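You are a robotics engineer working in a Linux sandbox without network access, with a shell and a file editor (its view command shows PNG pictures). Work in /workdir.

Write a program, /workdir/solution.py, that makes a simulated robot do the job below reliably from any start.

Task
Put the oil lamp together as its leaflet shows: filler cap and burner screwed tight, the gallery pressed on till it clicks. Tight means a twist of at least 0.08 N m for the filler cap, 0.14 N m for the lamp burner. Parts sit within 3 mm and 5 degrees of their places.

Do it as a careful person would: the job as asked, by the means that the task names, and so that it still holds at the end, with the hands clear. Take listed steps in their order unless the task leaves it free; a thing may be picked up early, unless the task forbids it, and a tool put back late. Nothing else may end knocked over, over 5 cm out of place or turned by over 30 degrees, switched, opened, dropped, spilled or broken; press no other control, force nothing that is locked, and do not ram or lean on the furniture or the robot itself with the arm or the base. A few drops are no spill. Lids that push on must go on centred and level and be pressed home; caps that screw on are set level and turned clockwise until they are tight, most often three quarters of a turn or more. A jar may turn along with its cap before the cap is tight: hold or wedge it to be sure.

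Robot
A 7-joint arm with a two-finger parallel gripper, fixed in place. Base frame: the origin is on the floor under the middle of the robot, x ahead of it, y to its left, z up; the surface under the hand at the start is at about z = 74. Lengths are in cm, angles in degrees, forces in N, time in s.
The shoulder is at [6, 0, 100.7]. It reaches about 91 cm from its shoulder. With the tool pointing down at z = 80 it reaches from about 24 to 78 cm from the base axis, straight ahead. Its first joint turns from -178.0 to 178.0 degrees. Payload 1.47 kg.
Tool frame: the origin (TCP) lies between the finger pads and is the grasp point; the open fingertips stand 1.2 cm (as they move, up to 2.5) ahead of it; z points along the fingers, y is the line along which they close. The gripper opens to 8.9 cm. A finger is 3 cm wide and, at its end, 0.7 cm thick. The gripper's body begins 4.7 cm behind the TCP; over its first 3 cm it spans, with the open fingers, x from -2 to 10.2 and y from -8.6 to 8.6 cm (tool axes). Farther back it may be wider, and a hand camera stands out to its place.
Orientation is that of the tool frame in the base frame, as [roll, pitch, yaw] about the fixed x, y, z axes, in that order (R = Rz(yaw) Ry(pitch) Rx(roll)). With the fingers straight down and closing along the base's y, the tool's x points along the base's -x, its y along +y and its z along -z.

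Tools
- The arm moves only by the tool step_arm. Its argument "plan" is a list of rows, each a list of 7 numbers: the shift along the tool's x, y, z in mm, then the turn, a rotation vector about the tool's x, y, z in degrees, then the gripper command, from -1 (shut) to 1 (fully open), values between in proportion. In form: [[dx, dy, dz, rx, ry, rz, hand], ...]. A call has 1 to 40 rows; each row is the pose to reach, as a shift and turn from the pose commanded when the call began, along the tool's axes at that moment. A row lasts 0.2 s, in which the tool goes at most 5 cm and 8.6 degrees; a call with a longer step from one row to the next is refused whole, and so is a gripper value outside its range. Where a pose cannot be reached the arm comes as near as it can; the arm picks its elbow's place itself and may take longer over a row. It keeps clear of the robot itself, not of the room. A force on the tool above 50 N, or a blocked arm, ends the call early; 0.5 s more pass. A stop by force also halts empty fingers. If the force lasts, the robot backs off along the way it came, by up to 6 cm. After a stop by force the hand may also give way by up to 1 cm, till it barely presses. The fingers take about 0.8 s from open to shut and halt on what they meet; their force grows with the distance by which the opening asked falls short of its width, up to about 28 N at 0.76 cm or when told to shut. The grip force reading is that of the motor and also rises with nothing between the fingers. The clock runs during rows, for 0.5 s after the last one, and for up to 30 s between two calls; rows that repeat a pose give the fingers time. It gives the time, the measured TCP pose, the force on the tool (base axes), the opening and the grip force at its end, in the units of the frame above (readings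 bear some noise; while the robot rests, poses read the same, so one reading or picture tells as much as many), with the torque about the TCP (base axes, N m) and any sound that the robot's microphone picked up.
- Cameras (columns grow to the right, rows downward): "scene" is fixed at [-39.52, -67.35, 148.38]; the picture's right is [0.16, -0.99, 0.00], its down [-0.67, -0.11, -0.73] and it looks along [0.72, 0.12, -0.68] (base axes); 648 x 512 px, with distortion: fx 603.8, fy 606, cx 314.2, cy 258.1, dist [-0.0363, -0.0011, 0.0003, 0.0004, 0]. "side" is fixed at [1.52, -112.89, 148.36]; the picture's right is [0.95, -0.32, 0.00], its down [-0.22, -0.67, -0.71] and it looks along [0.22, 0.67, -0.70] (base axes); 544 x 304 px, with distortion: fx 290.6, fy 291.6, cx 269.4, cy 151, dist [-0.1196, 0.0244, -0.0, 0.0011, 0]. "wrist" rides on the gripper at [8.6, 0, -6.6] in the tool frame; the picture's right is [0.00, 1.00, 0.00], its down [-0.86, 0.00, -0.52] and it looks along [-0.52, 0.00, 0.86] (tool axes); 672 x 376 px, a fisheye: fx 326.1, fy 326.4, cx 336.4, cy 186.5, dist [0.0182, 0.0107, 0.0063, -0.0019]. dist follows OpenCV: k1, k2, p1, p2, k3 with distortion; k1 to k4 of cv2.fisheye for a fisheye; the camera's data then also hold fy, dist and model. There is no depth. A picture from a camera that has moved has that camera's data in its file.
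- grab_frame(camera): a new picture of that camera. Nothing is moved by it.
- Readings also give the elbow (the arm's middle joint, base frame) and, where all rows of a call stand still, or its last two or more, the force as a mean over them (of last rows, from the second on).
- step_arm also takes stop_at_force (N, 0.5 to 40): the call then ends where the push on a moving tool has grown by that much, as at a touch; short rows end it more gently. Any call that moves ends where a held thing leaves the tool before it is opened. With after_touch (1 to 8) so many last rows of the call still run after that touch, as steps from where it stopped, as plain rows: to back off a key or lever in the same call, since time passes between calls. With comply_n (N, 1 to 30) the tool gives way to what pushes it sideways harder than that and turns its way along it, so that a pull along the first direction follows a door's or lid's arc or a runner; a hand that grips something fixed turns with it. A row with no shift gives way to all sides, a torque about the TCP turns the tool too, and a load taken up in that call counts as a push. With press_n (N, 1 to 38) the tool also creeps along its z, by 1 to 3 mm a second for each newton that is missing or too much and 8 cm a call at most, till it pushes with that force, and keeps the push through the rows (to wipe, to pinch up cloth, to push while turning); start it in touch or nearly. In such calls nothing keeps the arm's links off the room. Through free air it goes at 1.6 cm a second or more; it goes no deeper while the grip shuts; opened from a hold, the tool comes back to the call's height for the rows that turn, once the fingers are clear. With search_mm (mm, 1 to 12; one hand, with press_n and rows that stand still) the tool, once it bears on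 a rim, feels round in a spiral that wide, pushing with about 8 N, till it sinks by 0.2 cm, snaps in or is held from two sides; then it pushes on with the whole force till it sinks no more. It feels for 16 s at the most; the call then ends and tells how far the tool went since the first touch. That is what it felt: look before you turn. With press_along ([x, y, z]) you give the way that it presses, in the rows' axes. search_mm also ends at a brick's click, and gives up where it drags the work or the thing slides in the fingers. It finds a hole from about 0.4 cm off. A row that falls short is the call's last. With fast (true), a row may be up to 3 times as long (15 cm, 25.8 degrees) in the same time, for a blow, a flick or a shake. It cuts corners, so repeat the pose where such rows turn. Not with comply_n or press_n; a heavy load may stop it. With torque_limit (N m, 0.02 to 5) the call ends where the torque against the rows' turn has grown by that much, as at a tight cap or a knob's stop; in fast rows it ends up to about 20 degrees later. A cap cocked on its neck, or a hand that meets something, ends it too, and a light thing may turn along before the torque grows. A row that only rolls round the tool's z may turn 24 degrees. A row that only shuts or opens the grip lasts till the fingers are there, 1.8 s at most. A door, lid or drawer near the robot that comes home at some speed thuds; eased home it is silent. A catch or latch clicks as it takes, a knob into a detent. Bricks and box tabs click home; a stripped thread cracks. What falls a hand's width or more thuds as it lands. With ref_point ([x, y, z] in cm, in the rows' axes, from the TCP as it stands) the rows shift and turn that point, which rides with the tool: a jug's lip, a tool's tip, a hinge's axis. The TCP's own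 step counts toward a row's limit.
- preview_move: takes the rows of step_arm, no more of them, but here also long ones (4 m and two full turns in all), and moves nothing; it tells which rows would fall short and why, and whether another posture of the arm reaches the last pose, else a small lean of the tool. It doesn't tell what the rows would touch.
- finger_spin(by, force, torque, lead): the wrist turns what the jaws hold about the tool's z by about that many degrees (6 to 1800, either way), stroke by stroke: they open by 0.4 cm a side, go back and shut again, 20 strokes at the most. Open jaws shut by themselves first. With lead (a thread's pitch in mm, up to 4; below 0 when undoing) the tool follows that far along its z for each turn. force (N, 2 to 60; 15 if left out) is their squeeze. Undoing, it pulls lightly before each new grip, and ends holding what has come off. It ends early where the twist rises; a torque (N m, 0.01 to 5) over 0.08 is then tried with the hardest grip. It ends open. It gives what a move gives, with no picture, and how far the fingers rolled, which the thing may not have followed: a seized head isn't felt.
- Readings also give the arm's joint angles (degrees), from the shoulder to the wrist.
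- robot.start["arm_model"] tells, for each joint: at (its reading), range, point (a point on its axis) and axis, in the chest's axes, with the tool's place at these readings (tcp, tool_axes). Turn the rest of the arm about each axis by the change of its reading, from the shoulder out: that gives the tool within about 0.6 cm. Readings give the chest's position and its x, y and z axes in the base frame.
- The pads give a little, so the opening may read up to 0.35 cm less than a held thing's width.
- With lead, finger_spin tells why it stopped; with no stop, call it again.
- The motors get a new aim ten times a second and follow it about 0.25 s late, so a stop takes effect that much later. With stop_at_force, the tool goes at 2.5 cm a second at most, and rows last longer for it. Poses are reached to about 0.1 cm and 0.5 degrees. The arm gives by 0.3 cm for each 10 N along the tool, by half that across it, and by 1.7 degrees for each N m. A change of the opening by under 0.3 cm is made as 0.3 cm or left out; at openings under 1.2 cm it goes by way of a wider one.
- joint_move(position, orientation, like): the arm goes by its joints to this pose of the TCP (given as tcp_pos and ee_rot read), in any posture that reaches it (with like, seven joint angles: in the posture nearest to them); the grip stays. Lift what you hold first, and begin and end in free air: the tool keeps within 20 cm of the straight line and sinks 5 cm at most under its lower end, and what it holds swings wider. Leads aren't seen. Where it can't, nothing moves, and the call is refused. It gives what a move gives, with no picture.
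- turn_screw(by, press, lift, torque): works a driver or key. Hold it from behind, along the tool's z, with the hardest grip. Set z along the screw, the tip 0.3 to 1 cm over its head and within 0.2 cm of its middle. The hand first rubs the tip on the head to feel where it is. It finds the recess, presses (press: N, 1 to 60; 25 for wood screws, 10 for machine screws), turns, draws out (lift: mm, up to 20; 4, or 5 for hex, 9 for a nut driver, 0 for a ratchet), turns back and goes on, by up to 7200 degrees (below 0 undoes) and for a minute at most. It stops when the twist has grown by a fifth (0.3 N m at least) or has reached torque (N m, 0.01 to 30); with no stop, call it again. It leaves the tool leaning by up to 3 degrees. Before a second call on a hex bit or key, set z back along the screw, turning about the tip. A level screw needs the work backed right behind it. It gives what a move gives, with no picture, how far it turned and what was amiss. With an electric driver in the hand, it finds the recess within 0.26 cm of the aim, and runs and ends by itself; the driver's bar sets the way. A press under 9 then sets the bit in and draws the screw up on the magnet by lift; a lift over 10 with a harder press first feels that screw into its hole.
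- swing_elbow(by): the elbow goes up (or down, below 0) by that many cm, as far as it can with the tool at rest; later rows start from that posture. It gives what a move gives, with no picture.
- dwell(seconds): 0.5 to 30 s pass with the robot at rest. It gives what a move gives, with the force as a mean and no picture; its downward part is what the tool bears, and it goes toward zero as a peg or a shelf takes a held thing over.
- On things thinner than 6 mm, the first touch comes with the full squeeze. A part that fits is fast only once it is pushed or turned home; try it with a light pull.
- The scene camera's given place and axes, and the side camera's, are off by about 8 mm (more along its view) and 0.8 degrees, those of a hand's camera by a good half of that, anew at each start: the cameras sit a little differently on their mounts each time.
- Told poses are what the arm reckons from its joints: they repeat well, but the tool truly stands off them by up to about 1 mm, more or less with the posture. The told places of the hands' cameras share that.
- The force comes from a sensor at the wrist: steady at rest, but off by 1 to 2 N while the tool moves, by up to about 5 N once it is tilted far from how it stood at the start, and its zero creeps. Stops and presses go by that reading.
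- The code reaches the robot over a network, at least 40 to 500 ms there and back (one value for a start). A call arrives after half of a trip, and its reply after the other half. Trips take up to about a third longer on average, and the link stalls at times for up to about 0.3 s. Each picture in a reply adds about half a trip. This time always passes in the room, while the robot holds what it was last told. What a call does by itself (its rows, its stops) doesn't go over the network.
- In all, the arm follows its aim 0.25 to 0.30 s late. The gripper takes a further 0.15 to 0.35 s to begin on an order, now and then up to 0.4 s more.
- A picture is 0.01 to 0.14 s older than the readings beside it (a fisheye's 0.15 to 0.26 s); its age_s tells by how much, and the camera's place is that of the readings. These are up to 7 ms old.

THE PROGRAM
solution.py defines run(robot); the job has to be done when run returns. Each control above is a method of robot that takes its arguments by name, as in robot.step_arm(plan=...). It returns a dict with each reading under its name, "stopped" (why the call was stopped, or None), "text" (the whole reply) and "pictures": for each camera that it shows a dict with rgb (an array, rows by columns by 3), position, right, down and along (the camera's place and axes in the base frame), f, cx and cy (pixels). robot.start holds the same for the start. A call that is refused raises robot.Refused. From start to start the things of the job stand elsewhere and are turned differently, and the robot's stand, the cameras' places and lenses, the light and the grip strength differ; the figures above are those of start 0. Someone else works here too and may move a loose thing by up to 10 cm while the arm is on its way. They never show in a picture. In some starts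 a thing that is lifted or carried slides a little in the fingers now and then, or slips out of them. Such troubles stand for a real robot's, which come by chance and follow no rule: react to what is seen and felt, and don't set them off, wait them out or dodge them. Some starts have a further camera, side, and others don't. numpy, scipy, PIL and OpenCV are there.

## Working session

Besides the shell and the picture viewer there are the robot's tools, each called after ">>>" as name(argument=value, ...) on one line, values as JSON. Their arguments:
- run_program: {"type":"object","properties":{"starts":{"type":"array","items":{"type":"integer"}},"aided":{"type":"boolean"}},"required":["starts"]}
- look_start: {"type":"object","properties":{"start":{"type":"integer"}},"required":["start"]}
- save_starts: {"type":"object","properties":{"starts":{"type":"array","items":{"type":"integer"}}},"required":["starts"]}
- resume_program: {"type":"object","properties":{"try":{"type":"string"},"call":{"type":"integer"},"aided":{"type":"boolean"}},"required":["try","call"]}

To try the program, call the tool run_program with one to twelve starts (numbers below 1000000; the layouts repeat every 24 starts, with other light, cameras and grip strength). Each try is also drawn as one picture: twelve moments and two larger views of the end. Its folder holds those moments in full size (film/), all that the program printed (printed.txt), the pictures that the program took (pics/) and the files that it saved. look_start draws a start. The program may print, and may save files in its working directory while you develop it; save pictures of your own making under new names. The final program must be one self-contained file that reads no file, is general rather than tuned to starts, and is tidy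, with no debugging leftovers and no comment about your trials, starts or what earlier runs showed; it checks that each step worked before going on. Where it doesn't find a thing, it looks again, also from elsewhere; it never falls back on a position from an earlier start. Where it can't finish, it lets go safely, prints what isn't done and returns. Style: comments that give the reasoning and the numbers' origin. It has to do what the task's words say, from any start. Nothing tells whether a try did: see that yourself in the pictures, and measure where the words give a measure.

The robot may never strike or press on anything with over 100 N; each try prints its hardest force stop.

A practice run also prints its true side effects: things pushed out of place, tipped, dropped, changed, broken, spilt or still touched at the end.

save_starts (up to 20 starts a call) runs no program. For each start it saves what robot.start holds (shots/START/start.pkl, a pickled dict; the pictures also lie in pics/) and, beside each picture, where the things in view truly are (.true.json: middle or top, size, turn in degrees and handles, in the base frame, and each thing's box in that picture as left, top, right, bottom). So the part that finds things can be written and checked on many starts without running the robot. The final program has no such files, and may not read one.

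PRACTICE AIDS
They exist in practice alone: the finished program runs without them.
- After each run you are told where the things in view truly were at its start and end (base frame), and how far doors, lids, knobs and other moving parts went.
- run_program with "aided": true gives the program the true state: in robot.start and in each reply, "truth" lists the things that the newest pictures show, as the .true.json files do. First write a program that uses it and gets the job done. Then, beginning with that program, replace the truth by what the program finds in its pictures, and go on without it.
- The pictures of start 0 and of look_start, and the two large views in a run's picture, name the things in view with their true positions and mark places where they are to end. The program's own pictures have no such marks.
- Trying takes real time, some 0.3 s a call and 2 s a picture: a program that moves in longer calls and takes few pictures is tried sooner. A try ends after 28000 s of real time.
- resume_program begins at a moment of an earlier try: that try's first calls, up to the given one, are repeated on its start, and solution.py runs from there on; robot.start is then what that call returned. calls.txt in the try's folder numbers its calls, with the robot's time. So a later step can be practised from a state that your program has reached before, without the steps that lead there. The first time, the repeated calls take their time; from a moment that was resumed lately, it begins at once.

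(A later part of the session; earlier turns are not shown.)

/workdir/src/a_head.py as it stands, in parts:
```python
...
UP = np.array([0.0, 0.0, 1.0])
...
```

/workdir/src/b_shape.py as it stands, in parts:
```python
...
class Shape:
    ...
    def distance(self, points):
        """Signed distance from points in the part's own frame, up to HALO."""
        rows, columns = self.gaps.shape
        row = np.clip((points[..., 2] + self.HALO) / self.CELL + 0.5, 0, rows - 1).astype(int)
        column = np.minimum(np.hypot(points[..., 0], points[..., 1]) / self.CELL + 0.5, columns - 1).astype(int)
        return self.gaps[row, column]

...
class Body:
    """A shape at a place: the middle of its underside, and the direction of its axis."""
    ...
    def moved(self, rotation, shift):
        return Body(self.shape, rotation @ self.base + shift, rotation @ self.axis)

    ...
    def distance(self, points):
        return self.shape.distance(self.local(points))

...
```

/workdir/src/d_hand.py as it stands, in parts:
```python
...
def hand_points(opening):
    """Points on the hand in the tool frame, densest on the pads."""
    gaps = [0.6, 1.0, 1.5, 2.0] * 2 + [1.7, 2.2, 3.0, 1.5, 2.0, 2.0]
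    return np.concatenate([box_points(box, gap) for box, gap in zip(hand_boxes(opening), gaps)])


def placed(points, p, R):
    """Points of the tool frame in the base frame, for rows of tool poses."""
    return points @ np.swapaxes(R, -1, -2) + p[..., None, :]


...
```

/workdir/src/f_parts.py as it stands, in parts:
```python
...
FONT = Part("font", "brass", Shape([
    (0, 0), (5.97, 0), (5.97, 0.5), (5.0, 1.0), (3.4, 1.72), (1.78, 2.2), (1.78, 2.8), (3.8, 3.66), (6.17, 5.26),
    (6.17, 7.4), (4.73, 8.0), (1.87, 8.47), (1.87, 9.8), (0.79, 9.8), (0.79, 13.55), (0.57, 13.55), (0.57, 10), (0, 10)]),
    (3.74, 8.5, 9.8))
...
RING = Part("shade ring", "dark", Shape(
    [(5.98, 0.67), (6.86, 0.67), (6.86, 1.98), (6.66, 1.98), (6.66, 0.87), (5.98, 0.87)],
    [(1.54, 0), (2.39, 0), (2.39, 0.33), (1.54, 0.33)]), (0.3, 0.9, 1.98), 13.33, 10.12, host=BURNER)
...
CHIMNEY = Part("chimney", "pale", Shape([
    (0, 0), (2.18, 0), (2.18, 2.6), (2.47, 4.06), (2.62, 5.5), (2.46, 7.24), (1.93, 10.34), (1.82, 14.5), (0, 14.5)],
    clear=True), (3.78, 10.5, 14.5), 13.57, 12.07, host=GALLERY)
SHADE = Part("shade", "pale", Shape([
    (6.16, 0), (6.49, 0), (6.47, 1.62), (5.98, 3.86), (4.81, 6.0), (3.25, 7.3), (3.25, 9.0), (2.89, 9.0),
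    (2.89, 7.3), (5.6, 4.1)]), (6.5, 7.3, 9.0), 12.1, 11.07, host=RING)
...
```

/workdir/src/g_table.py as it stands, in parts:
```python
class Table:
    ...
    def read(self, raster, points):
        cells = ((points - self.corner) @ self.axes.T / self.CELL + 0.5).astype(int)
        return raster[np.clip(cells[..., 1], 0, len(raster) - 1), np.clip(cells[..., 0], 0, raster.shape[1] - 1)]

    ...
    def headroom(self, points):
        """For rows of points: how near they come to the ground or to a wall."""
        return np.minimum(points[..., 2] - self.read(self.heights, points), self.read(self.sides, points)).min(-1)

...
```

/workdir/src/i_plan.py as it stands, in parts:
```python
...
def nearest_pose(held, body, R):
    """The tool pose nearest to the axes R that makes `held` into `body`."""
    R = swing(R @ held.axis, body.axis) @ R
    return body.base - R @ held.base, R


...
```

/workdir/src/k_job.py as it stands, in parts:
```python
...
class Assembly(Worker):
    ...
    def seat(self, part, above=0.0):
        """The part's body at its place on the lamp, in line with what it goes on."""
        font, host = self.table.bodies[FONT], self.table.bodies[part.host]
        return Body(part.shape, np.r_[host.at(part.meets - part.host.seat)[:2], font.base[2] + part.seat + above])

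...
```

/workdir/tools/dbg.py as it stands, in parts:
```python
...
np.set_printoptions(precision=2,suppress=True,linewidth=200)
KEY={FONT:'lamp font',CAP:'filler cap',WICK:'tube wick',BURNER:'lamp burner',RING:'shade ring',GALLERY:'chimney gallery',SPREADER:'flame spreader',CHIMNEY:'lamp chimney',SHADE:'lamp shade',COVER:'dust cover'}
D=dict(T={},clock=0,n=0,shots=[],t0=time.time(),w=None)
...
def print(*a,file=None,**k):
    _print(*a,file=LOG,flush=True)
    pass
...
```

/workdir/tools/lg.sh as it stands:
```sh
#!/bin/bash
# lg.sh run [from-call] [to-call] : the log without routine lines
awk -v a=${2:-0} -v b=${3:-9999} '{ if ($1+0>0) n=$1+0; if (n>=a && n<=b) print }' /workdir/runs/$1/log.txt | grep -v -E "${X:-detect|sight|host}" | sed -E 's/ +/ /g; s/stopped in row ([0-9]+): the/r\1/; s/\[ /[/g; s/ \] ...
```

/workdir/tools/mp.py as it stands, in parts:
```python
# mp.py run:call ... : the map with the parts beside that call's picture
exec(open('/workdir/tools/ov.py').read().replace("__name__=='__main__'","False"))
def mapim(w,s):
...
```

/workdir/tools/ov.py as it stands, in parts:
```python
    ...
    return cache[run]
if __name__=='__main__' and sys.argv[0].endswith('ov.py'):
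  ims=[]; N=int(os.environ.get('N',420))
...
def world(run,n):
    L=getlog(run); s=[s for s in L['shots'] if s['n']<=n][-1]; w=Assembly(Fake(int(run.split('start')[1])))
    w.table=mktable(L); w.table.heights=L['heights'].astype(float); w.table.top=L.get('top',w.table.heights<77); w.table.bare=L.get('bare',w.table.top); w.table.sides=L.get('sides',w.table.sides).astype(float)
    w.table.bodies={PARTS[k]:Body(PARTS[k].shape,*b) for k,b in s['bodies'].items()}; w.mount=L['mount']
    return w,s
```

View /workdir/v/a.png

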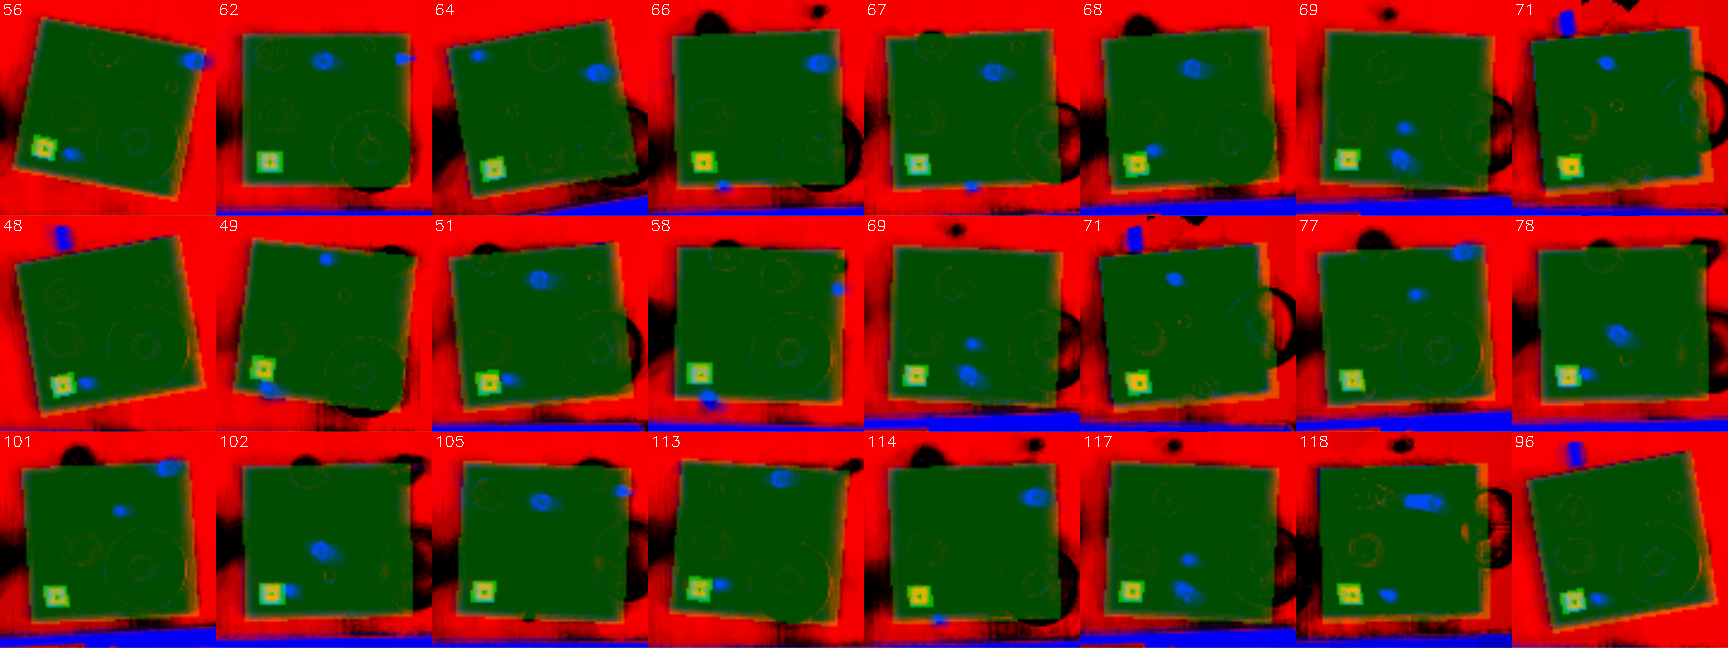

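```bash
cd /workdir; export OMP_NUM_THREADS=1 OPENBLAS_NUM_THREADS=1; X=detect W=130 tools/lg.sh 035_start105 478 503; X=detect W=130 tools/lg.sh 035_start105 600 660 | grep -E "shade|ring"; cat > /tmp/r8.py <<'E'
exec(open('/workdir/tools/ov.py').read().replace("__name__=='__main__'","False"))
np.set_printoptions(precision=2,suppress=True,linewidth=200)
for r,n in (('035_start105',516),):
    w,s=world(r,n); t=w.table
    m=[m for m in s['marks'] if m[0]=='held'][0]; held=Body(SHADE.shape,m[2],m[3]).moved(s['R'].T,-s['R'].T@s['p'])
    p,R=nearest_pose(held,w.seat(SHADE),s['R']); H=hand_points(round(s['w'],1)); print(held.base,R[:,2],R[:,1])
    for up in (0,0.9,1.5):
        P=placed(H,p+UP*up,R); print(up,{k.name:round(float(b.distance(P).min()),2) for k,b in t.bodies.items() if k in (CHIMNEY,RING,FONT)},t.headroom(P), H[t.bodies[CHIMNEY].distance(P).argmin()])
    for k in ('lamp font','shade ring','lamp chimney','lamp shade','lamp burner','chimney gallery'): print(k,s['truth'].get(k,{}).get('centre'),s['truth'].get(k,{}).get('tilt'))
    print({k.name:b.middle for k,b in t.bodies.items()})
E
python3 /tmp/r8.py; python3 tools/ov.py 035_start105:516:f
```

```text
480 885s sight font e[-0.04 0.02 -0.03] tilt 0/0 0.25 [0.01 0.01 0.]
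480 885s host gallery e[-0. -0.03 -0.01] tilt 0/0 0.18 [0.01 -0.01 0.]
480 885s sits chimney e[-0.02 -0. 0.27] tilt 0/0 0.22 [0.01 0.03 0.25] 0.23 3
480 885s plan shade True 60.00 [-7.86 0. 5.45] 60.00
487 927s hover shade e[-0.05 -0.01 -0.] tilt 0/0 0.45
490 935s grip shade 6.48
492 936s held shade e[-0.01 0.05 -0.02] tilt 0/0 T[-0.03 -0.05 -0.01] 0.33 [-0.02 -0.01 -0.03] 0.37
497 946s held shade e[0.03 0.06 -0.05] tilt 0/0 T[-0.04 -0.06 0.04] 0.36 [0.01 -0.01 0.02] 0.14
497 946s sight font e[0. 0.01 -0.03] tilt 0/0 0.26 [0.04 -0.01 0.]
497 946s host ring e[-0.01 -0.03 0.01] tilt 0/0 0.37 [0.02 -0.01 0.]
500 956s held shade e[-0.06 -0.02 0.01] tilt 0/0 T[-0.01 0.04 -0.05] 0.29 [-0.02 0.01 -0.03] 0.37
500 956s sight font e[0.38 -0. -0.03] tilt 0/0 0.14 [0.38 -0.01 -0.]
500 956s host ring e[0.39 -0.04 0.01] tilt 0/0 0.12 [0.02 0. 0.]
502 960s lower shade e[-0.13 0.02 -0.02] tilt 0/1 0.91 [0. 1.9 -0.1] r5 force on
610 1114s plan shade True 70.00 [-8.46 0. 3.66] 70.00
617 1156s hover shade e[-0.05 0.04 -0.] tilt 0/0 0.42
620 1163s grip shade 6.48
622 1165s held shade e[-0.07 -0.01 -0.06] tilt 0/0 T[-0.09 -0.01 -0.05] 0.41 [0.02 -0.04 0.05] 0.25
627 1174s held shade e[0.05 -0.01 -0.03] tilt 0/0 T[-0.01 -0.01 0.06] 0.38 [0.01 0.03 0.04] 0.12
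627 1174s host ring e[0.03 -0.01 0.01] tilt 0/0 0.34 [0. -0.01 0.]
630 1184s held shade e[-0.02 0.05 0.03] tilt 0/0 T[0.01 -0.04 -0.04] 0.29 [-0.02 0.01 -0.06] 0.35
632 1188s lower shade e[-0.04 0.01 -0.06] tilt 0/0 -0.03 [0.5 2.3 0.1] r8 force on
635 1192s host ring e[0.07 -0.02 0.01] tilt 0/0 0.23 [-0.01 0.01 -0.]
635 1192s sits shade e[-0.04 0.06 -0.06] tilt 0/0 0.30 [-0.01 -0.01 -0.03] 0.16 1
[-7.9  -0.05  5.44] [ 0.84 -0.23 -0.5 ] [-0.26 -0.97  0.01]
0 {'font': 3.93, 'chimney': 0.65, 'shade ring': 3.92} 18.324027237031444 [-1.5   3.25  1.97]
0.9 {'font': 3.93, 'chimney': 0.75, 'shade ring': 3.92} 19.22402723703145 [-1.5   3.25  1.97]
1.5 {'font': 3.93, 'chimney': 0.84, 'shade ring': 3.92} 19.824027237031444 [-1.5   3.25  1.97]
lamp font [69.1, -15.1, 80.8] 0
shade ring [69.2, -15.1, 85.1] 0
lamp chimney [69.2, -15.1, 93.3] 0
lamp shade [69.6, -15.1, 91.2] 1
lamp burner [69.1, -15.1, 85.0] 0
chimney gallery [69.1, -15.1, 86.1] 0
{'font': array([ 69.48, -15.1 ,  80.77]), 'filler neck': array([ 74.29, -14.56,  82.55]), 'burner': array([ 69.52, -15.13,  85.  ]), 'wick': array([ 69.6 , -15.11,  85.78]), 'filler cap': array([ 74.29, -14.56,  83.1 ]), 'shade': array([ 70.45, -34.01,  79.5 ]), 'gallery': array([ 69.52, -15.15,  86.09]), 'dust cover': array([ 51.54, -39.99,  76.4 ]), 'chimney': array([ 69.52, -15.15,  93.32]), 'shade ring': array([ 69.59, -15.14,  85.11]), 'flame spreader': array([ 69.48, -15.1 ,  87.7 ])}
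```

View /workdir/v/a.png

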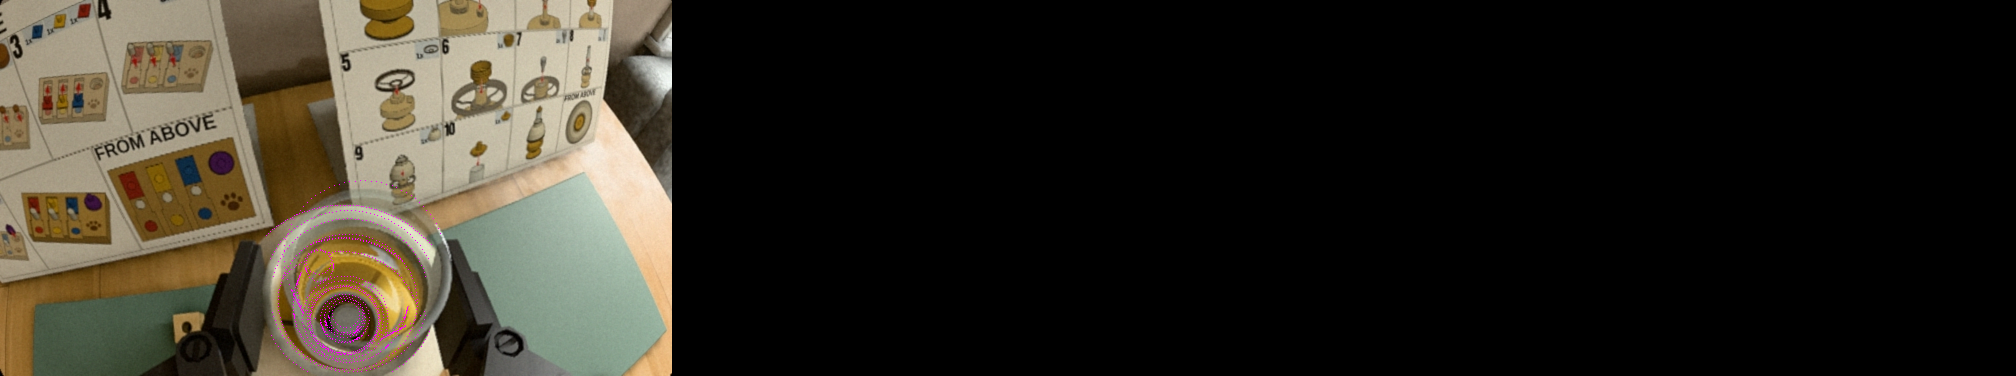

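```bash
cd /workdir; wc -l src/*.py; cat src/k_job.py
```

```text
   52 src/a_head.py
  144 src/b_shape.py
  227 src/c_vision.py
   66 src/d_hand.py
  124 src/e_arm.py
   63 src/f_parts.py
  138 src/g_table.py
  171 src/h_find.py
  119 src/i_plan.py
  198 src/j_work.py
  407 src/k_job.py
 1709 total


# Where to try next, in mm along and across the camera's line of sight, when a part lands on a rim.
NUDGES = ((0, 0), (0, 0), (0.8, 0), (-0.8, 0), (0, 0.8), (0, -0.8),
          (1.2, 1.2), (1.2, -1.2), (-1.2, 1.2), (-1.2, -1.2), (2, 0), (-2, 0), (0, 2), (0, -2))
CLOSE_FITS = CAP, WICK, BURNER, GALLERY, SPREADER  # under a mm of play
ATTEMPTS = 6
PLAIN = 0.14  # the support from which the lamp counts as seen; in the open it gets about 0.35
LEVEL = 0.001, 0.01, 0.01  # the slack of something that is known to stand upright at its height
TIGHT = 1.5  # times the twist that the task asks for


class Assembly(Worker):
    """Builds the lamp up on its font."""

    def __init__(self, robot):
        super().__init__(robot)
        self.lamp = [FONT, NECK]  # what is together so far
        self.fastened = set()  # what has got tight or has clicked
        self.offered = None  # the part that was last brought over the lamp, and so may be on it
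        self.surveys = 0

    def seat(self, part, above=0.0):
        """The part's body at its place on the lamp, in line with what it goes on."""
        font, host = self.table.bodies[FONT], self.table.bodies[part.host]
        return Body(part.shape, np.r_[host.at(part.meets - part.host.seat)[:2], font.base[2] + part.seat + above])

    @property
    def height(self):
        return max(part.seat + part.shape.height for part in self.lamp)

    def rise(self, part):
        """How far above its seat the part clears what stands in line with it."""
        return (part.meets if part is CAP else self.height) + 1.2 - part.seat

    def find_font(self):
        """Find the font in the survey, then fit it and the camera's mount to pictures from all sides of it."""
        if self.orient(self.views) > 10:
            self.survey(0)
        table, font = self.table, detect_font(self.views, self.table)
        if font is None:
            raise Trouble("the font isn't to be seen")
        self.mount, (table.bodies[FONT],) = calibrate(np.zeros(6), [font], self.views, (12, 8, 5, 3), False)
        table.map_ground(self.views)
        self.look_around(font.at(9), 29, 4)
        self.mount, (font,) = calibrate(self.mount, [table.bodies[FONT]], self.views, (12, 8, 5, 3), False)
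        self.mount, (font,) = calibrate(self.mount, [font], self.views, (5, 3, 2, 2), True)
        table.bodies[FONT] = Body(FONT.shape, np.r_[font.base[:2], TABLE])
        debug("font", FONT, table.bodies[FONT], support([font], best_views(self.views, font.at(15), (), 4)), self.mount)
        if support([font], best_views(self.views, font.at(15), (), 4)) < PLAIN:
            del table.bodies[FONT]
            raise Trouble("the font isn't to be seen")

    def follow_lamp(self, views, others, radius, slack):
        """Look for the lamp within the radius of where it was, and tell how well the views show it."""
        lamp = [self.table.bodies[part] for part in self.lamp if part not in (NECK, CAP)]

        def fitted(shift):
            found = fit([body.moved(np.eye(3), shift) for body in lamp], views, others, (slack, slack, *LEVEL))
            return support(found, views, others), found[0].base - lamp[0].base

        shifts = grid(radius, views[0], lamp[0].middle)
        still, moved = fitted(np.zeros(3)), fitted(shifts[scan(lamp, shifts, views, others).argmax()])
        score, shift = moved if moved[0] > 1.3 * still[0] else still
        debug("sight", FONT, lamp[0].moved(np.eye(3), shift), score, shift)
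        for part in self.lamp if score > PLAIN else ():
            self.table.bodies[part] = self.table.bodies[part].moved(np.eye(3), shift)
        return score

    def find_lamp(self):
        if FONT not in self.table.bodies:
            self.find_font()
        else:
            font = self.table.bodies[FONT]
            # It may have been moved by 10 cm.
            views = sorted(self.views, key=lambda view: view.pixel_size(font.at(15)))[:5]
            if not views or self.follow_lamp(views, (), 11, 0.5) < PLAIN:
                raise Trouble("the lamp isn't to be seen")
            close = self.look_around(self.table.bodies[FONT].at(max(12, self.height - 8)), 29, 3)
            self.follow_lamp(close or views, (), 0.5, 0.3)
        if CAP not in self.lamp:
            table = self.table
            table.bodies[NECK] = detect_neck(table.bodies[FONT], self.views)
            debug("font", FONT, table.bodies[FONT], azimuth(table.bodies[NECK].base - table.bodies[FONT].base))

    def draw_near(self):
        """If the font stands so far out that upright fingers can't work on it, set it a little nearer."""
        arm, table, font = self.arm, self.table, self.table.bodies[FONT]
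        # With upright fingers over the lamp the arm is straight at 71 cm. The font is to stay within 5 cm of its place.
        beyond = max(np.linalg.norm((table.bodies[part].base - arm.shoulder)[:2]) - reach for part, reach in ((FONT, 68.5), (NECK, 69.5)))
        if beyond < 0 or len(self.lamp) > 2:
            return
        spots = [font.moved(np.eye(3), -max(3.5, beyond + 0.5) * heading(arm.bearing(font.base) + yaw)) for yaw in (0, 15, -15, 30, -30)]
        spots = [spot for spot in spots if table.clearance(spot.skin(1.0) + UP * 0.7, FONT, NECK) > 0.5]
        plan = plan_carry(arm, table, FONT, 0.7, spots[:1], 0.7)
        if plan:
            held, R, spot = plan
            debug("plan", FONT, None, azimuth(held.axis[[2, 0]] * [-1, 1]), held.base, angle(R[:, 2], -UP), spot.base - font.base)
            try:
                self.take(FONT, held, R, 0.7)
                arm.shift(spot.base - font.base, stride=0.5)
                self.lower(spot)
            finally:
                self.release(FONT)
                table.bodies[FONT] = Body(FONT.shape, np.r_[table.bodies[FONT].base[:2], TABLE])
            self.take_stock()

    def take_stock(self):
        """Survey the table afresh, and find the lamp and all loose parts."""
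        self.views = []
        self.survey((0, 4.5, -4.5)[self.surveys % 3])
        self.surveys += 1
        self.find_lamp()
        table, loose = self.table, [part for part in LARGEST_FIRST if part not in self.lamp]
        known = {part: table.bodies.pop(part) for part in loose if part in table.bodies}
        for part, body in known.items():
            score, body = refine(part, body, self.views, table)
            if score > 1.5 * part.faint:
                table.bodies[part] = body
        missing, doubtful = without(loose, *table.bodies), []
        while missing:
            part, score, body = self.identify(missing)
            debug("detect", part, body, score)
            missing.remove(part)
            if score > part.faint:
                table.bodies[part] = body
            if score < 1.3 * part.faint:
                doubtful.append(part)
        # The tall ones first, so that they are known when the hand comes down for the low ones.
        for part in sorted(doubtful, key=lambda part: -part.shape.height):
            places = colour_places(part, self.views, table)[1][:3] + UP * (TABLE + 2)
            self.seek(part, [table.bodies[part].middle, *places] if part in table.bodies else places)

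    def identify(self, missing):
        """Look for the first of the missing parts; returns the part found, its likeness and its body."""
        part = missing[0]
        score, body = detect(part, self.views, self.table)
        if part is self.offered:
            levels, radius = np.arange(part.seat, part.meets + 0.3, 0.4), 0.6 + 0.25 * part.shape.height
            on_lamp = search(part, [self.seat(part).base], radius, {0, 10, 20, 30}, self.views, self.table, levels)
            score, body = max((score, body), on_lamp, key=first)
        # A fair match may be another part of that colour, which then matches better.
        rivals = [(other, *search(other, [body.middle], 1.2, {0}, self.views, self.table)) for other in missing[1:]
                  if other.material == part.material and part.faint < score < 1.8 * part.faint]
        return max([(part, score, body), *rivals], key=lambda found: found[1])

    def seek(self, part, places):
        """Look at the places from close by, one after another, till the part is found at one."""
        table = self.table
        for place in places:
            self.look_around(place, 17 + 1.5 * part.shape.bound, 3)
            found = [refine(part, table.bodies.pop(part), self.views, table, (5, 3, 2, 2))] if part in table.bodies else []
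            score, body = max(*found, search(part, [place], 1.6, part.tilts, self.views, table), (0.0, None), key=first)
            debug("inspect", part, body, score)
            if score > part.faint:
                table.bodies[part] = body
                return

    def fetch(self, part):
        """Get the part into the fingers so that it can be put on; if need be, set it down and take it anew."""
        arm, table = self.arm, self.table
        for _ in range(5):
            if table.bodies[part].tilt > 0.5 or not table.level_under(table.bodies[part]):
                self.seek(part, [table.bodies[part].middle])
                if part not in table.bodies:
                    raise Trouble("it is no longer where it was seen")
            body, seat = table.bodies[part], self.seat(part, part.travel)
            on_lamp = np.linalg.norm((body.base - seat.base)[:2]) < 2
            lift = seat.base[2] + self.rise(part) - body.base[2] if on_lamp else LIFT
            # Taken lying, the long chimney droops by a few degrees, which glass hardly shows: it is stood up first.
            droops = part is CHIMNEY and body.tilt > 45
            plan = None if droops else plan_carry(arm, table, part, lift, [seat], self.rise(part) - part.travel)
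            direct = plan is not None
            # Failing that, it is set down as nearly upright as the hand can turn it, or at least in the open.
            for tilt in sorted(rest for rest in part.shape.rests if rest < body.tilt + 45):
                # A squat part tips at about 45 degrees, so it may be let go short of how it is to rest.
                # That keeps the hand off the table.
                for short in (15, 28) if body.tilt > tilt + 45 and part.shape.radius > part.shape.height / 2 else (0,):
                    plan = plan or plan_carry(arm, table, part, lift, self.spare_places(part, tilt + short), 2.0)
            if plan is None:
                raise Trouble("the hand can't get at it")
            held, R, target = plan
            debug("plan", part, None, direct, azimuth(held.axis[[2, 0]] * [-1, 1]), held.base, angle(R[:, 2], -UP))
            self.take(part, held, R, lift)
            if direct:
                return
            self.set_down(target)
        raise Trouble("it doesn't come to lie so that it can be put on")

    def sight_host(self, views, part, others):
        """Fit the lamp, and then the part's host, to close pictures; tells how well they show the lamp."""
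        table = self.table
        score = self.follow_lamp(views, others, 0.8, 0.08)
        if score > PLAIN:
            host, others = table.bodies[part.host], table.others(part, part.host) + others
            found = fit([host], views, others, (0.04, 0.04, *LEVEL), reaches=(3, 2, 2))[0]
            table.bodies[part.host] = neck_toward(table.bodies[FONT], found.base) if part is CAP else found
            debug("host", part.host, table.bodies[part.host], support([table.bodies[part.host]], views, others), table.bodies[part.host].base - host.base)
        return score

    def line_up(self, part, above, nudge=(0, 0)):
        """Measure the held part against the lamp in one picture, so that the camera's errors cancel, and set it over its seat."""
        view = self.look()
        self.check_held(view)
        if part.shape.clear:
            view.block(self.carried.skin(1.0))
        # The held part hides some of the lamp, the shade most of it.
        if self.sight_host([view], part, [self.carried]) < 0.4 * PLAIN:
            raise Trouble("the lamp is no longer where it was seen")
        along = heading(azimuth(self.carried.base - view.eye))
        aside = (nudge[0] * along + nudge[1] * np.cross(UP, along)) / 10
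        p, R = nearest_pose(self.held, self.seat(part, above).moved(np.eye(3), aside), self.arm.R)
        if p[2] < self.arm.p[2] - 0.5:
            self.arm.move(np.r_[p[:2], self.arm.p[2]], R, stop_at_force=8)
        self.arm.move(p, R, stride=0.5, stop_at_force=4)

    def feel_in(self, part):
        """Lower the held part into its place; where it lands on a rim, feel for the hole or try a little aside."""
        arm, seat, rim = self.arm, part.travel, part.meets - part.seat
        self.line_up(part, rim + 0.6)
        for nudge in NUDGES:
            self.line_up(part, rim + 0.4, nudge)
            above = seat + self.lower(self.seat(part, seat))
            debug("lower", part, self.carried, above - seat, arm.force, arm.stopped[:30])
            down = arm.R.T @ -UP
            if part.shape.clear and 0.2 < above - rim < 1:
                # It can't rest higher than on the rim, so it has slid down the fingers by that much.
                self.held, above = self.held.moved(np.eye(3), down * (above - rim)), rim
            if above > rim - 0.3 and part in CLOSE_FITS and down[2] > 0.8:
                # Feeling round for the hole takes 8 N, which only a part that hangs straight from the fingers bears.
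                arm.run([(arm.p, arm.R)] * 3, press_n=3, search_mm=3, press_along=down.tolist())
            elif seat + 0.25 < above < rim - 0.3:
                # It is in, but rubs: let the hand give way sideways.
                arm.run([(arm.p, arm.R)] * int(6 + 10 * (above - seat)), press_n=4, comply_n=1, press_along=down.tolist())
            self.check_grip()
            if abs(self.carried.base[2] - self.seat(part, above).base[2]) > 0.01: debug("ease", part, self.carried, self.carried.base[2] - self.seat(part, seat).base[2], arm.force, arm.stopped[:60])
            above = self.carried.base[2] - self.seat(part).base[2]
            if above < seat - 0.7:
                raise Trouble("it has gone past its place")
            # The chimney has too much play to jam: if it is halfway in, it is home and has slid in the fingers.
            if above < seat + (0.85 if part.shape.clear else 0.3):
                return
            # Giving way sideways, the hand doesn't drag the lamp along by a part that sticks.
            arm.shift(UP * max(rim + 0.6 - above, 0.5), stride=0.4, comply_n=1)
        raise Trouble("it doesn't go onto its place")

    def put_on(self, part):
        """Put the held part onto the lamp, as far as it goes without screwing or pressing."""
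        self.carry_over(self.seat(part, part.travel), self.rise(part) - part.travel)
        self.offered = part
        clear = self.arm.p[2] + 0.5
        try:
            self.feel_in(part)
        except Trouble:
            self.table.balks.append((self.arm.p, self.arm.R))
            if self.holding:
                self.arm.move(np.r_[self.arm.p[:2], clear], stride=0.4, comply_n=1)
            raise
        self.release(part)

    def upright_poses(self, part, fingertips, opening):
        """The longest run of free poses, turning clockwise, with the fingers straight down to this height on the part."""
        body = self.table.bodies[part] = self.seat(part, part.travel)
        p = body.at(fingertips + fingertip(opening))
        R = np.array([aim(self.arm.bearing(p) + yaw, 0) for yaw in range(120, -121, -5)])
        free = self.table.clearance(placed(hand_points(opening), p, R), part) > 0.2
        runs = np.split(np.arange(len(R)), np.flatnonzero(~free))
        run = max((run[free[run]] for run in runs), key=len)
        if len(run) < 6:
            raise Trouble("the hand has no room over it")
        return p, R[run]

    def screw_tight(self, part):
        """Turn the part clockwise, stroke by stroke, till it resists, then inch it tight."""
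        arm, opening = self.arm, part.grip[0] + 0.8
        # The fingertips stay clear of what is under the wall they take, or they would turn it back.
        p, R = self.upright_poses(part, part.grip[1] + 0.3, opening)
        R = R[max(len(R) - 35, 0) // 2:][:35]
        stroke = 5 * (len(R) - 1)
        self.travel(p + UP * BACK_OFF, R[0])
        arm.grip(opening)
        arm.move(p + UP * 0.8 * BACK_OFF, R[0])
        arm.move(p, R[0], stride=0.5, stop_at_force=5)
        snug, twist = False, 0.0
        for _ in range(1800 // stroke):
            idle = arm.twist
            arm.grip(0)
            if abs(arm.width - part.grip[0]) > 0.2:
                break
            if snug:
                # A stop by torque backs the hand off and so loosens the thread again: the last degrees are
                # turned in small steps, pressing the font down so that it doesn't turn along.
                for _ in range(min(stroke // 3, 14)):
                    if twist < TIGHT * part.twist:
                        arm.roll(3, comply_n=2, press_n=9)
                        twist = arm.twist - idle
                        debug("inch", None, None, twist, azimuth(arm.R[:, 0]), arm.force, arm.stopped[:30])
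                snug = twist > 0.5 * part.twist
            else:
                arm.roll(stroke, torque_limit=1.2 * part.twist, comply_n=2, press_n=3)
                snug = "torque" in arm.stopped or arm.twist - idle > 0.5 * part.twist
            turned = (azimuth(R[0].T @ arm.R[:, 0]) + 90) % 360 - 90
            debug("stroke", part, None, turned, stroke, arm.twist - idle, arm.p - p, arm.force, arm.stopped[:50])
            arm.grip(opening)
            if twist >= TIGHT * part.twist:
                break
            p = np.r_[(p + arm.p)[:2] / 2, p[2]]
            arm.run([(p, axes) for axes in [arm.R, *R[:int(max(turned, 0) / 5) + 1][::-4], R[0], R[0]]])
        arm.shift(UP * BACK_OFF, stride=1.0)
        if twist < TIGHT * part.twist:
            raise Trouble("it doesn't get tight")
        self.fastened.add(part)

    def press_home(self, part):
        """Press on the part's rim with both fingertips, ever harder, till it clicks."""
        # At this opening the rim runs under the middle of the fingertips; they skid inward at 3.3 and outward at 4.5.
        arm, opening = self.arm, 3.95
        p, R = self.upright_poses(part, part.shape.height, opening)
        R = max(R, key=lambda axes: np.trace(axes.T @ arm.R))
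        self.travel(p + UP * 3, R)
        arm.heard = ""
        for _ in range(3):
            arm.grip(opening)
            arm.move(p + UP, R)
            arm.move(p - UP, R, stride=0.3, stop_at_force=4)
            touch = arm.p
            for force in 10, 16, 22, 27, 31, 35, 38:
                arm.run([(arm.p, arm.R)] * 6, press_n=force, comply_n=2)
                debug("press", part, None, force, arm.p - p, arm.width, arm.force, arm.stopped[:60], arm.heard)
                if arm.clicked or np.linalg.norm(arm.p - touch) > 0.45:
                    break
            arm.shift(UP * 1.5, stride=0.5)
            arm.grip(jaws(part))
            if arm.clicked:
                self.fastened.add(part)
                break
        arm.move(p + UP * BACK_OFF, R, stride=1.0)
        if part not in self.fastened:
            raise Trouble("it doesn't click")

    def sits(self, part, above, views):
        """Whether the views show the part that far above its seat."""
        others = self.table.others(part)
        self.sight_host(views, part, [self.seat(part, above)])
        if part is CAP and part in self.fastened:
            # The font may have turned a little along with the cap.
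            font, cap = self.table.bodies[FONT], self.seat(CAP)
            arc = np.array([turn(UP, degrees) for degrees in range(-12, 13)]) @ (cap.base - font.base) + font.base
            self.table.bodies[NECK] = neck_toward(font, slide(cap, arc - cap.base, views, others)[1].base)
        seat = self.table.bodies[part] = self.seat(part, above)
        body = slide(seat, np.arange(-0.3, 1.5, 0.08)[:, None] * UP, views, others)[1]
        body = fit([body], views, others, (0.05, 0.05, 0.3, 1, 1), reaches=(3, 2, 2))[0]
        score = support([body], views, others)
        debug("sits", part, body, score, body.base - seat.base, body.tilt, len(views))
        return score > 0.6 * part.faint and np.linalg.norm(body.base - seat.base) < 0.35 and body.tilt < 4

    def check_seat(self, part, above):
        """Make sure that the part is in its place: from where the hand stands, and in doubt from three sides."""
        if not self.sits(part, above, [self.look()]):
            views = self.look_around(self.seat(part).middle, 20 + part.shape.bound, 3)
            if not views or not self.sits(part, above, views):
                raise Trouble("it doesn't sit in its place")

    def add(self, part):
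        """One step of the leaflet, from wherever the part now is."""
        if part not in self.table.bodies:
            raise Trouble("it isn't to be seen")
        body, seat = self.table.bodies[part], self.seat(part, part.travel / 2)
        if np.linalg.norm(body.base - seat.base) > 0.25 + part.travel / 2 or body.tilt > 4:
            if part in self.fastened:
                raise Trouble("it is fast, but not seen in its place")
            self.fetch(part)
            self.put_on(part)
            self.check_seat(part, part.travel)
        if part.travel and part not in self.fastened:
            self.screw_tight(part) if part.twist else self.press_home(part)
            self.check_seat(part, 0)
        if part is LEAFLET_ORDER[-1]:
            # It has to hold with the hand well clear.
            self.look_around(self.seat(part).base - UP * 4, 30, 1)
            self.check_seat(part, 0)
        self.table.bodies[part], self.table.balks = self.seat(part), []
        self.lamp.append(part)

    def build(self):
        """Do the steps in order, each with a few attempts; returns the parts that are left undone."""
        for k, part in enumerate(LEAFLET_ORDER):
            for attempt in range(ATTEMPTS):
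                try:
                    if attempt:
                        self.free_hand()
                    if attempt or not k:
                        self.take_stock()
                        self.draw_near()
                    self.add(part)
                    break
                except (Trouble, self.arm.robot.Refused) as trouble:
                    print(f"{part.name}: {trouble}")
            else:
                self.let_go()
                return LEAFLET_ORDER[k:]
        return ()


def run(robot):
    undone = Assembly(robot).build()
    print("Not done: " + ", ".join(part.name for part in undone) if undone else "The lamp is together.")
```

```bash
cd /workdir; cat src/j_work.py
```

```text
class Worker:
    """Looks, moves and handles one part at a time."""

    def __init__(self, robot):
        self.arm = Arm(robot)
        self.mount = None  # how the hand's camera sits off its told place
        self.views = []  # pictures since anything last moved
        self.part = self.held = None  # the part in the fingers, and its body in the tool frame
        self.bearing = self.arm.bearing(self.arm.p)  # of the middle of the work
        self.table = Table(self.arm.shoulder, self.bearing)
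        fixed = [View(picture) for name, picture in robot.start["pictures"].items() if name != "wrist"]
        # The first raster may cut a board off.
        self.orient(fixed)
        self.orient(fixed)

    def orient(self, views):
        """Lay the raster along the two green boards, on and between which the work lies; tells how far off it was."""
        arm, table, before = self.arm, self.table, self.bearing
        boards = [table.corner + corners.mean(0) * Table.CELL @ table.axes for corners in table.boards(views)]
        if len(boards) == 2:
            right, left = sorted(boards, key=arm.bearing)
            middle, along = (right + left) / 2, unit(left - right)
            self.bearing = arm.bearing(middle)
            self.table = Table(arm.shoulder + along * ((middle - arm.shoulder) @ along), azimuth(along) - 90)
        return abs(self.bearing - before)

    @property
    def carried(self):
        return self.held.moved(self.arm.R, self.arm.p)

    def points(self):
        """Points on the hand and on what it holds, in the tool frame."""
        hand = hand_points(round(self.arm.width, 1))
        return np.r_[hand, self.held.skin(1.0)] if self.part else hand

    def travel(self, p, R):
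        stops = plan_route(self.arm, self.table, self.points(), self.part, p, R)
        if stops is None:
            self.table.balks.append((p, R))
            raise Trouble("no free way for the hand")
        self.arm.swing_through(stops)

    def set_jaws(self, opening):
        """Open or close the empty hand, after backing off from whatever the fingers might sweep."""
        arm = self.arm
        sweep = np.r_[hand_points(opening), hand_points(round((opening + arm.width) / 2, 1))]
        if abs(opening - arm.width) > 0.3 and self.table.clearance(placed(sweep, arm.p, arm.R)) < 1.2:
            arm.shift(-4 * arm.R[:, 2], stride=1.0, stop_at_force=8)
        arm.grip(opening)

    def look(self):
        picture = self.arm.robot.grab_frame(camera="wrist")["pictures"]["wrist"]
        view = View(picture, np.zeros(6) if self.mount is None else self.mount)
        view.add_fingers(self.arm.p, self.arm.R, self.arm.width)
        self.views.append(view)
        return view

    def look_from(self, eye, R):
        """Take a picture with the camera there, or somewhat higher, if the hand can get there."""
        for p in eye - R @ CAMERA + np.array([0, 5, 10])[:, None] * UP:
            if self.table.clearance(placed(self.points(), p, R)) > 3:
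                stops = plan_route(self.arm, self.table, self.points(), self.part, p, R)
                if not stops:
                    break
                self.arm.swing_through(stops)
                return self.look()
        return None

    def survey(self, offset):
        """Zigzag over the table, 38 cm above it, so that several pictures show each place from different sides."""
        self.set_jaws(FULL_OPENING)
        for k in np.arange(-4, 5) * (1 if self.arm.bearing(self.arm.p) < self.bearing else -1):
            yaw = self.bearing + 9 * k + offset
            self.look_from(np.r_[self.arm.shoulder[:2], TABLE + 38] + heading(yaw) * (62 if k % 2 else 49), aim(yaw, 35 if k % 2 else 31))

    def look_around(self, point, distance, count):
        """Up to `count` pictures of the point from different sides; the steeper ones are for far points."""
        self.set_jaws(FULL_OPENING)
        views = []
        for yaw, tilt in (100, 3), (0, 58), (-100, 3), (0, 0), (50, 50), (-50, 50), (0, 30), (0, 72):
            R = aim(self.arm.bearing(point) + yaw, tilt)
            if len(views) < count:
                views += filter(None, [self.look_from(point - R @ CAMERA_AXIS * distance, R)])
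        return views

    def take(self, part, held, R, lift):
        """Close in on the part after a last look at it, grip it and lift it."""
        arm, table = self.arm, self.table
        self.set_jaws(jaws(part))
        if (R @ held.axis) @ table.bodies[part].axis < 0:
            table.bodies[part] = table.bodies[part].flipped()
        p, R = nearest_pose(held, table.bodies[part], R)
        self.travel(p - BACK_OFF * R[:, 2], R)
        view, body = self.look(), table.bodies[part]
        shifted = slide(body, grid(0.9, view, body.middle), [view], table.others(part))[1]
        still, moved = (refine(part, start, [view], table, (4, 3, 2, 2)) for start in (body, shifted))
        score, body = moved if moved[0] > 1.25 * still[0] else still
        debug("hover", part, body, score)
        if score < 0.6 * part.faint:
            raise Trouble("it is no longer where it was seen")
        table.bodies[part], self.views = body, []
        p, R = nearest_pose(held, body, R)
        arm.move(p - 0.8 * BACK_OFF * R[:, 2], R, stop_at_force=8)
        arm.move(p, R, stride=0.5, stop_at_force=5)
        if np.linalg.norm(arm.p - p) > 0.3:
            debug("blocked", part, None, (arm.p - p) @ R, arm.force, arm.stopped[:80], arm.q)
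            table.balks.append((p, R))
            arm.shift(-BACK_OFF * R[:, 2])
            raise Trouble("the fingers met something on their way to it")
        if arm.stopped:
            arm.shift(-0.15 * R[:, 2])
        arm.grip(0)
        debug("grip", part, None, arm.width)
        if not -0.2 < arm.width - part.grip[0] < 0.35:
            self.release(part)
            raise Trouble("the fingers didn't close on it as planned")
        # The pads have centred it between them and squared it to their faces.
        found = body.moved(arm.R.T, -arm.R.T @ arm.p)
        axis, height = found.axis * [1, 0, 1], np.mean(part.grip[1:])
        gripped = found.at(height) * [1, 0, 1] + held.at(height) * [0, 1, 0]
        self.part, self.held = part, Body(part.shape, gripped - unit(axis) * height, axis)
        arm.shift(UP * lift, stride=1.0)
        self.check_grip()

    @property
    def holding(self):
        return self.arm.width > self.part.grip[0] - 0.22 and "left the tool" not in self.arm.stopped

    def check_grip(self):
        if not self.holding:
            raise Trouble("it slipped out of the fingers")

    def check_held(self, view):
        """Bring what is known of the held part up to date with a picture."""
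        self.check_grip()
        score, body = track_held(self.carried, self.arm.R, view, self.table.others(self.part))
        debug("held", self.part, body, score, self.arm.R.T @ (body.middle - self.carried.middle), angle(body.axis, self.carried.axis))
        self.held = body.moved(self.arm.R.T, -self.arm.R.T @ self.arm.p)

    def carry_over(self, target, rise):
        """Bring the held part to `rise` above the target."""
        self.check_held(self.look())
        _, p, R = easiest(self.arm, *roomy_poses(self.table, self.part, self.held, target, rise, -0.35), rise)
        if p is None:
            raise Trouble("it can't be put there as it lies in the fingers")
        self.travel(p + UP * rise, R)

    def lower(self, target):
        """Lower the held part till it touches, and tell how far above the target that is."""
        p, R = nearest_pose(self.held, target, self.arm.R)
        self.arm.move(np.r_[self.arm.p[:2], p[2] - 2.5], stride=0.3, stop_at_force=2.5)
        self.check_grip()
        if not self.arm.stopped:
            raise Trouble("there is nothing under it where it should come to rest")
        return self.carried.base[2] - target.base[2]

    def release(self, part):
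        if self.part:
            self.table.bodies[part] = self.carried
        self.part, self.held, self.views = None, None, []
        self.arm.grip(jaws(part))
        self.arm.shift(-BACK_OFF * self.arm.R[:, 2], stride=1.0)

    def set_down(self, target):
        self.carry_over(target, 2.0)
        self.check_held(self.look())
        self.arm.move(*nearest_pose(self.held, target.moved(np.eye(3), UP), self.arm.R))
        self.lower(target)
        self.release(self.part)

    def free_hand(self):
        """After trouble: back off, and set down whatever is still in the fingers."""
        arm, part = self.arm, self.part
        if part and not self.holding:
            self.part = self.held = None
        if self.part:
            arm.shift(UP * 2, stride=1.0, stop_at_force=8)
            tilt = min(part.shape.rests, key=lambda rest: abs(rest - self.carried.tilt))
            self.set_down(self.spare_places(part, tilt)[0])
        else:
            arm.grip(max(arm.opening, arm.width + 1))
            arm.shift(-3 * arm.R[:, 2], stride=1.0, stop_at_force=8)

    def let_go(self):
        """End with empty fingers: what can't be taken to a free spot is set down on whatever is under it."""
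        try:
            self.free_hand()
        except (Trouble, self.arm.robot.Refused):
            if self.part:
                self.arm.shift(UP * (TABLE - self.carried.middle[2]), stride=0.8, stop_at_force=3)
                self.release(self.part)

    def spare_places(self, part, tilt):
        """Bodies of the part at this tilt on a free spot; lying across the arm, it can be reached from either end."""
        spot = self.table.free_spot(part, self.arm.shoulder)
        return [resting(part.shape, tilt, self.arm.bearing(spot) + yaw, spot) for yaw in ((90, -90) if tilt % 180 else (0,))]
```

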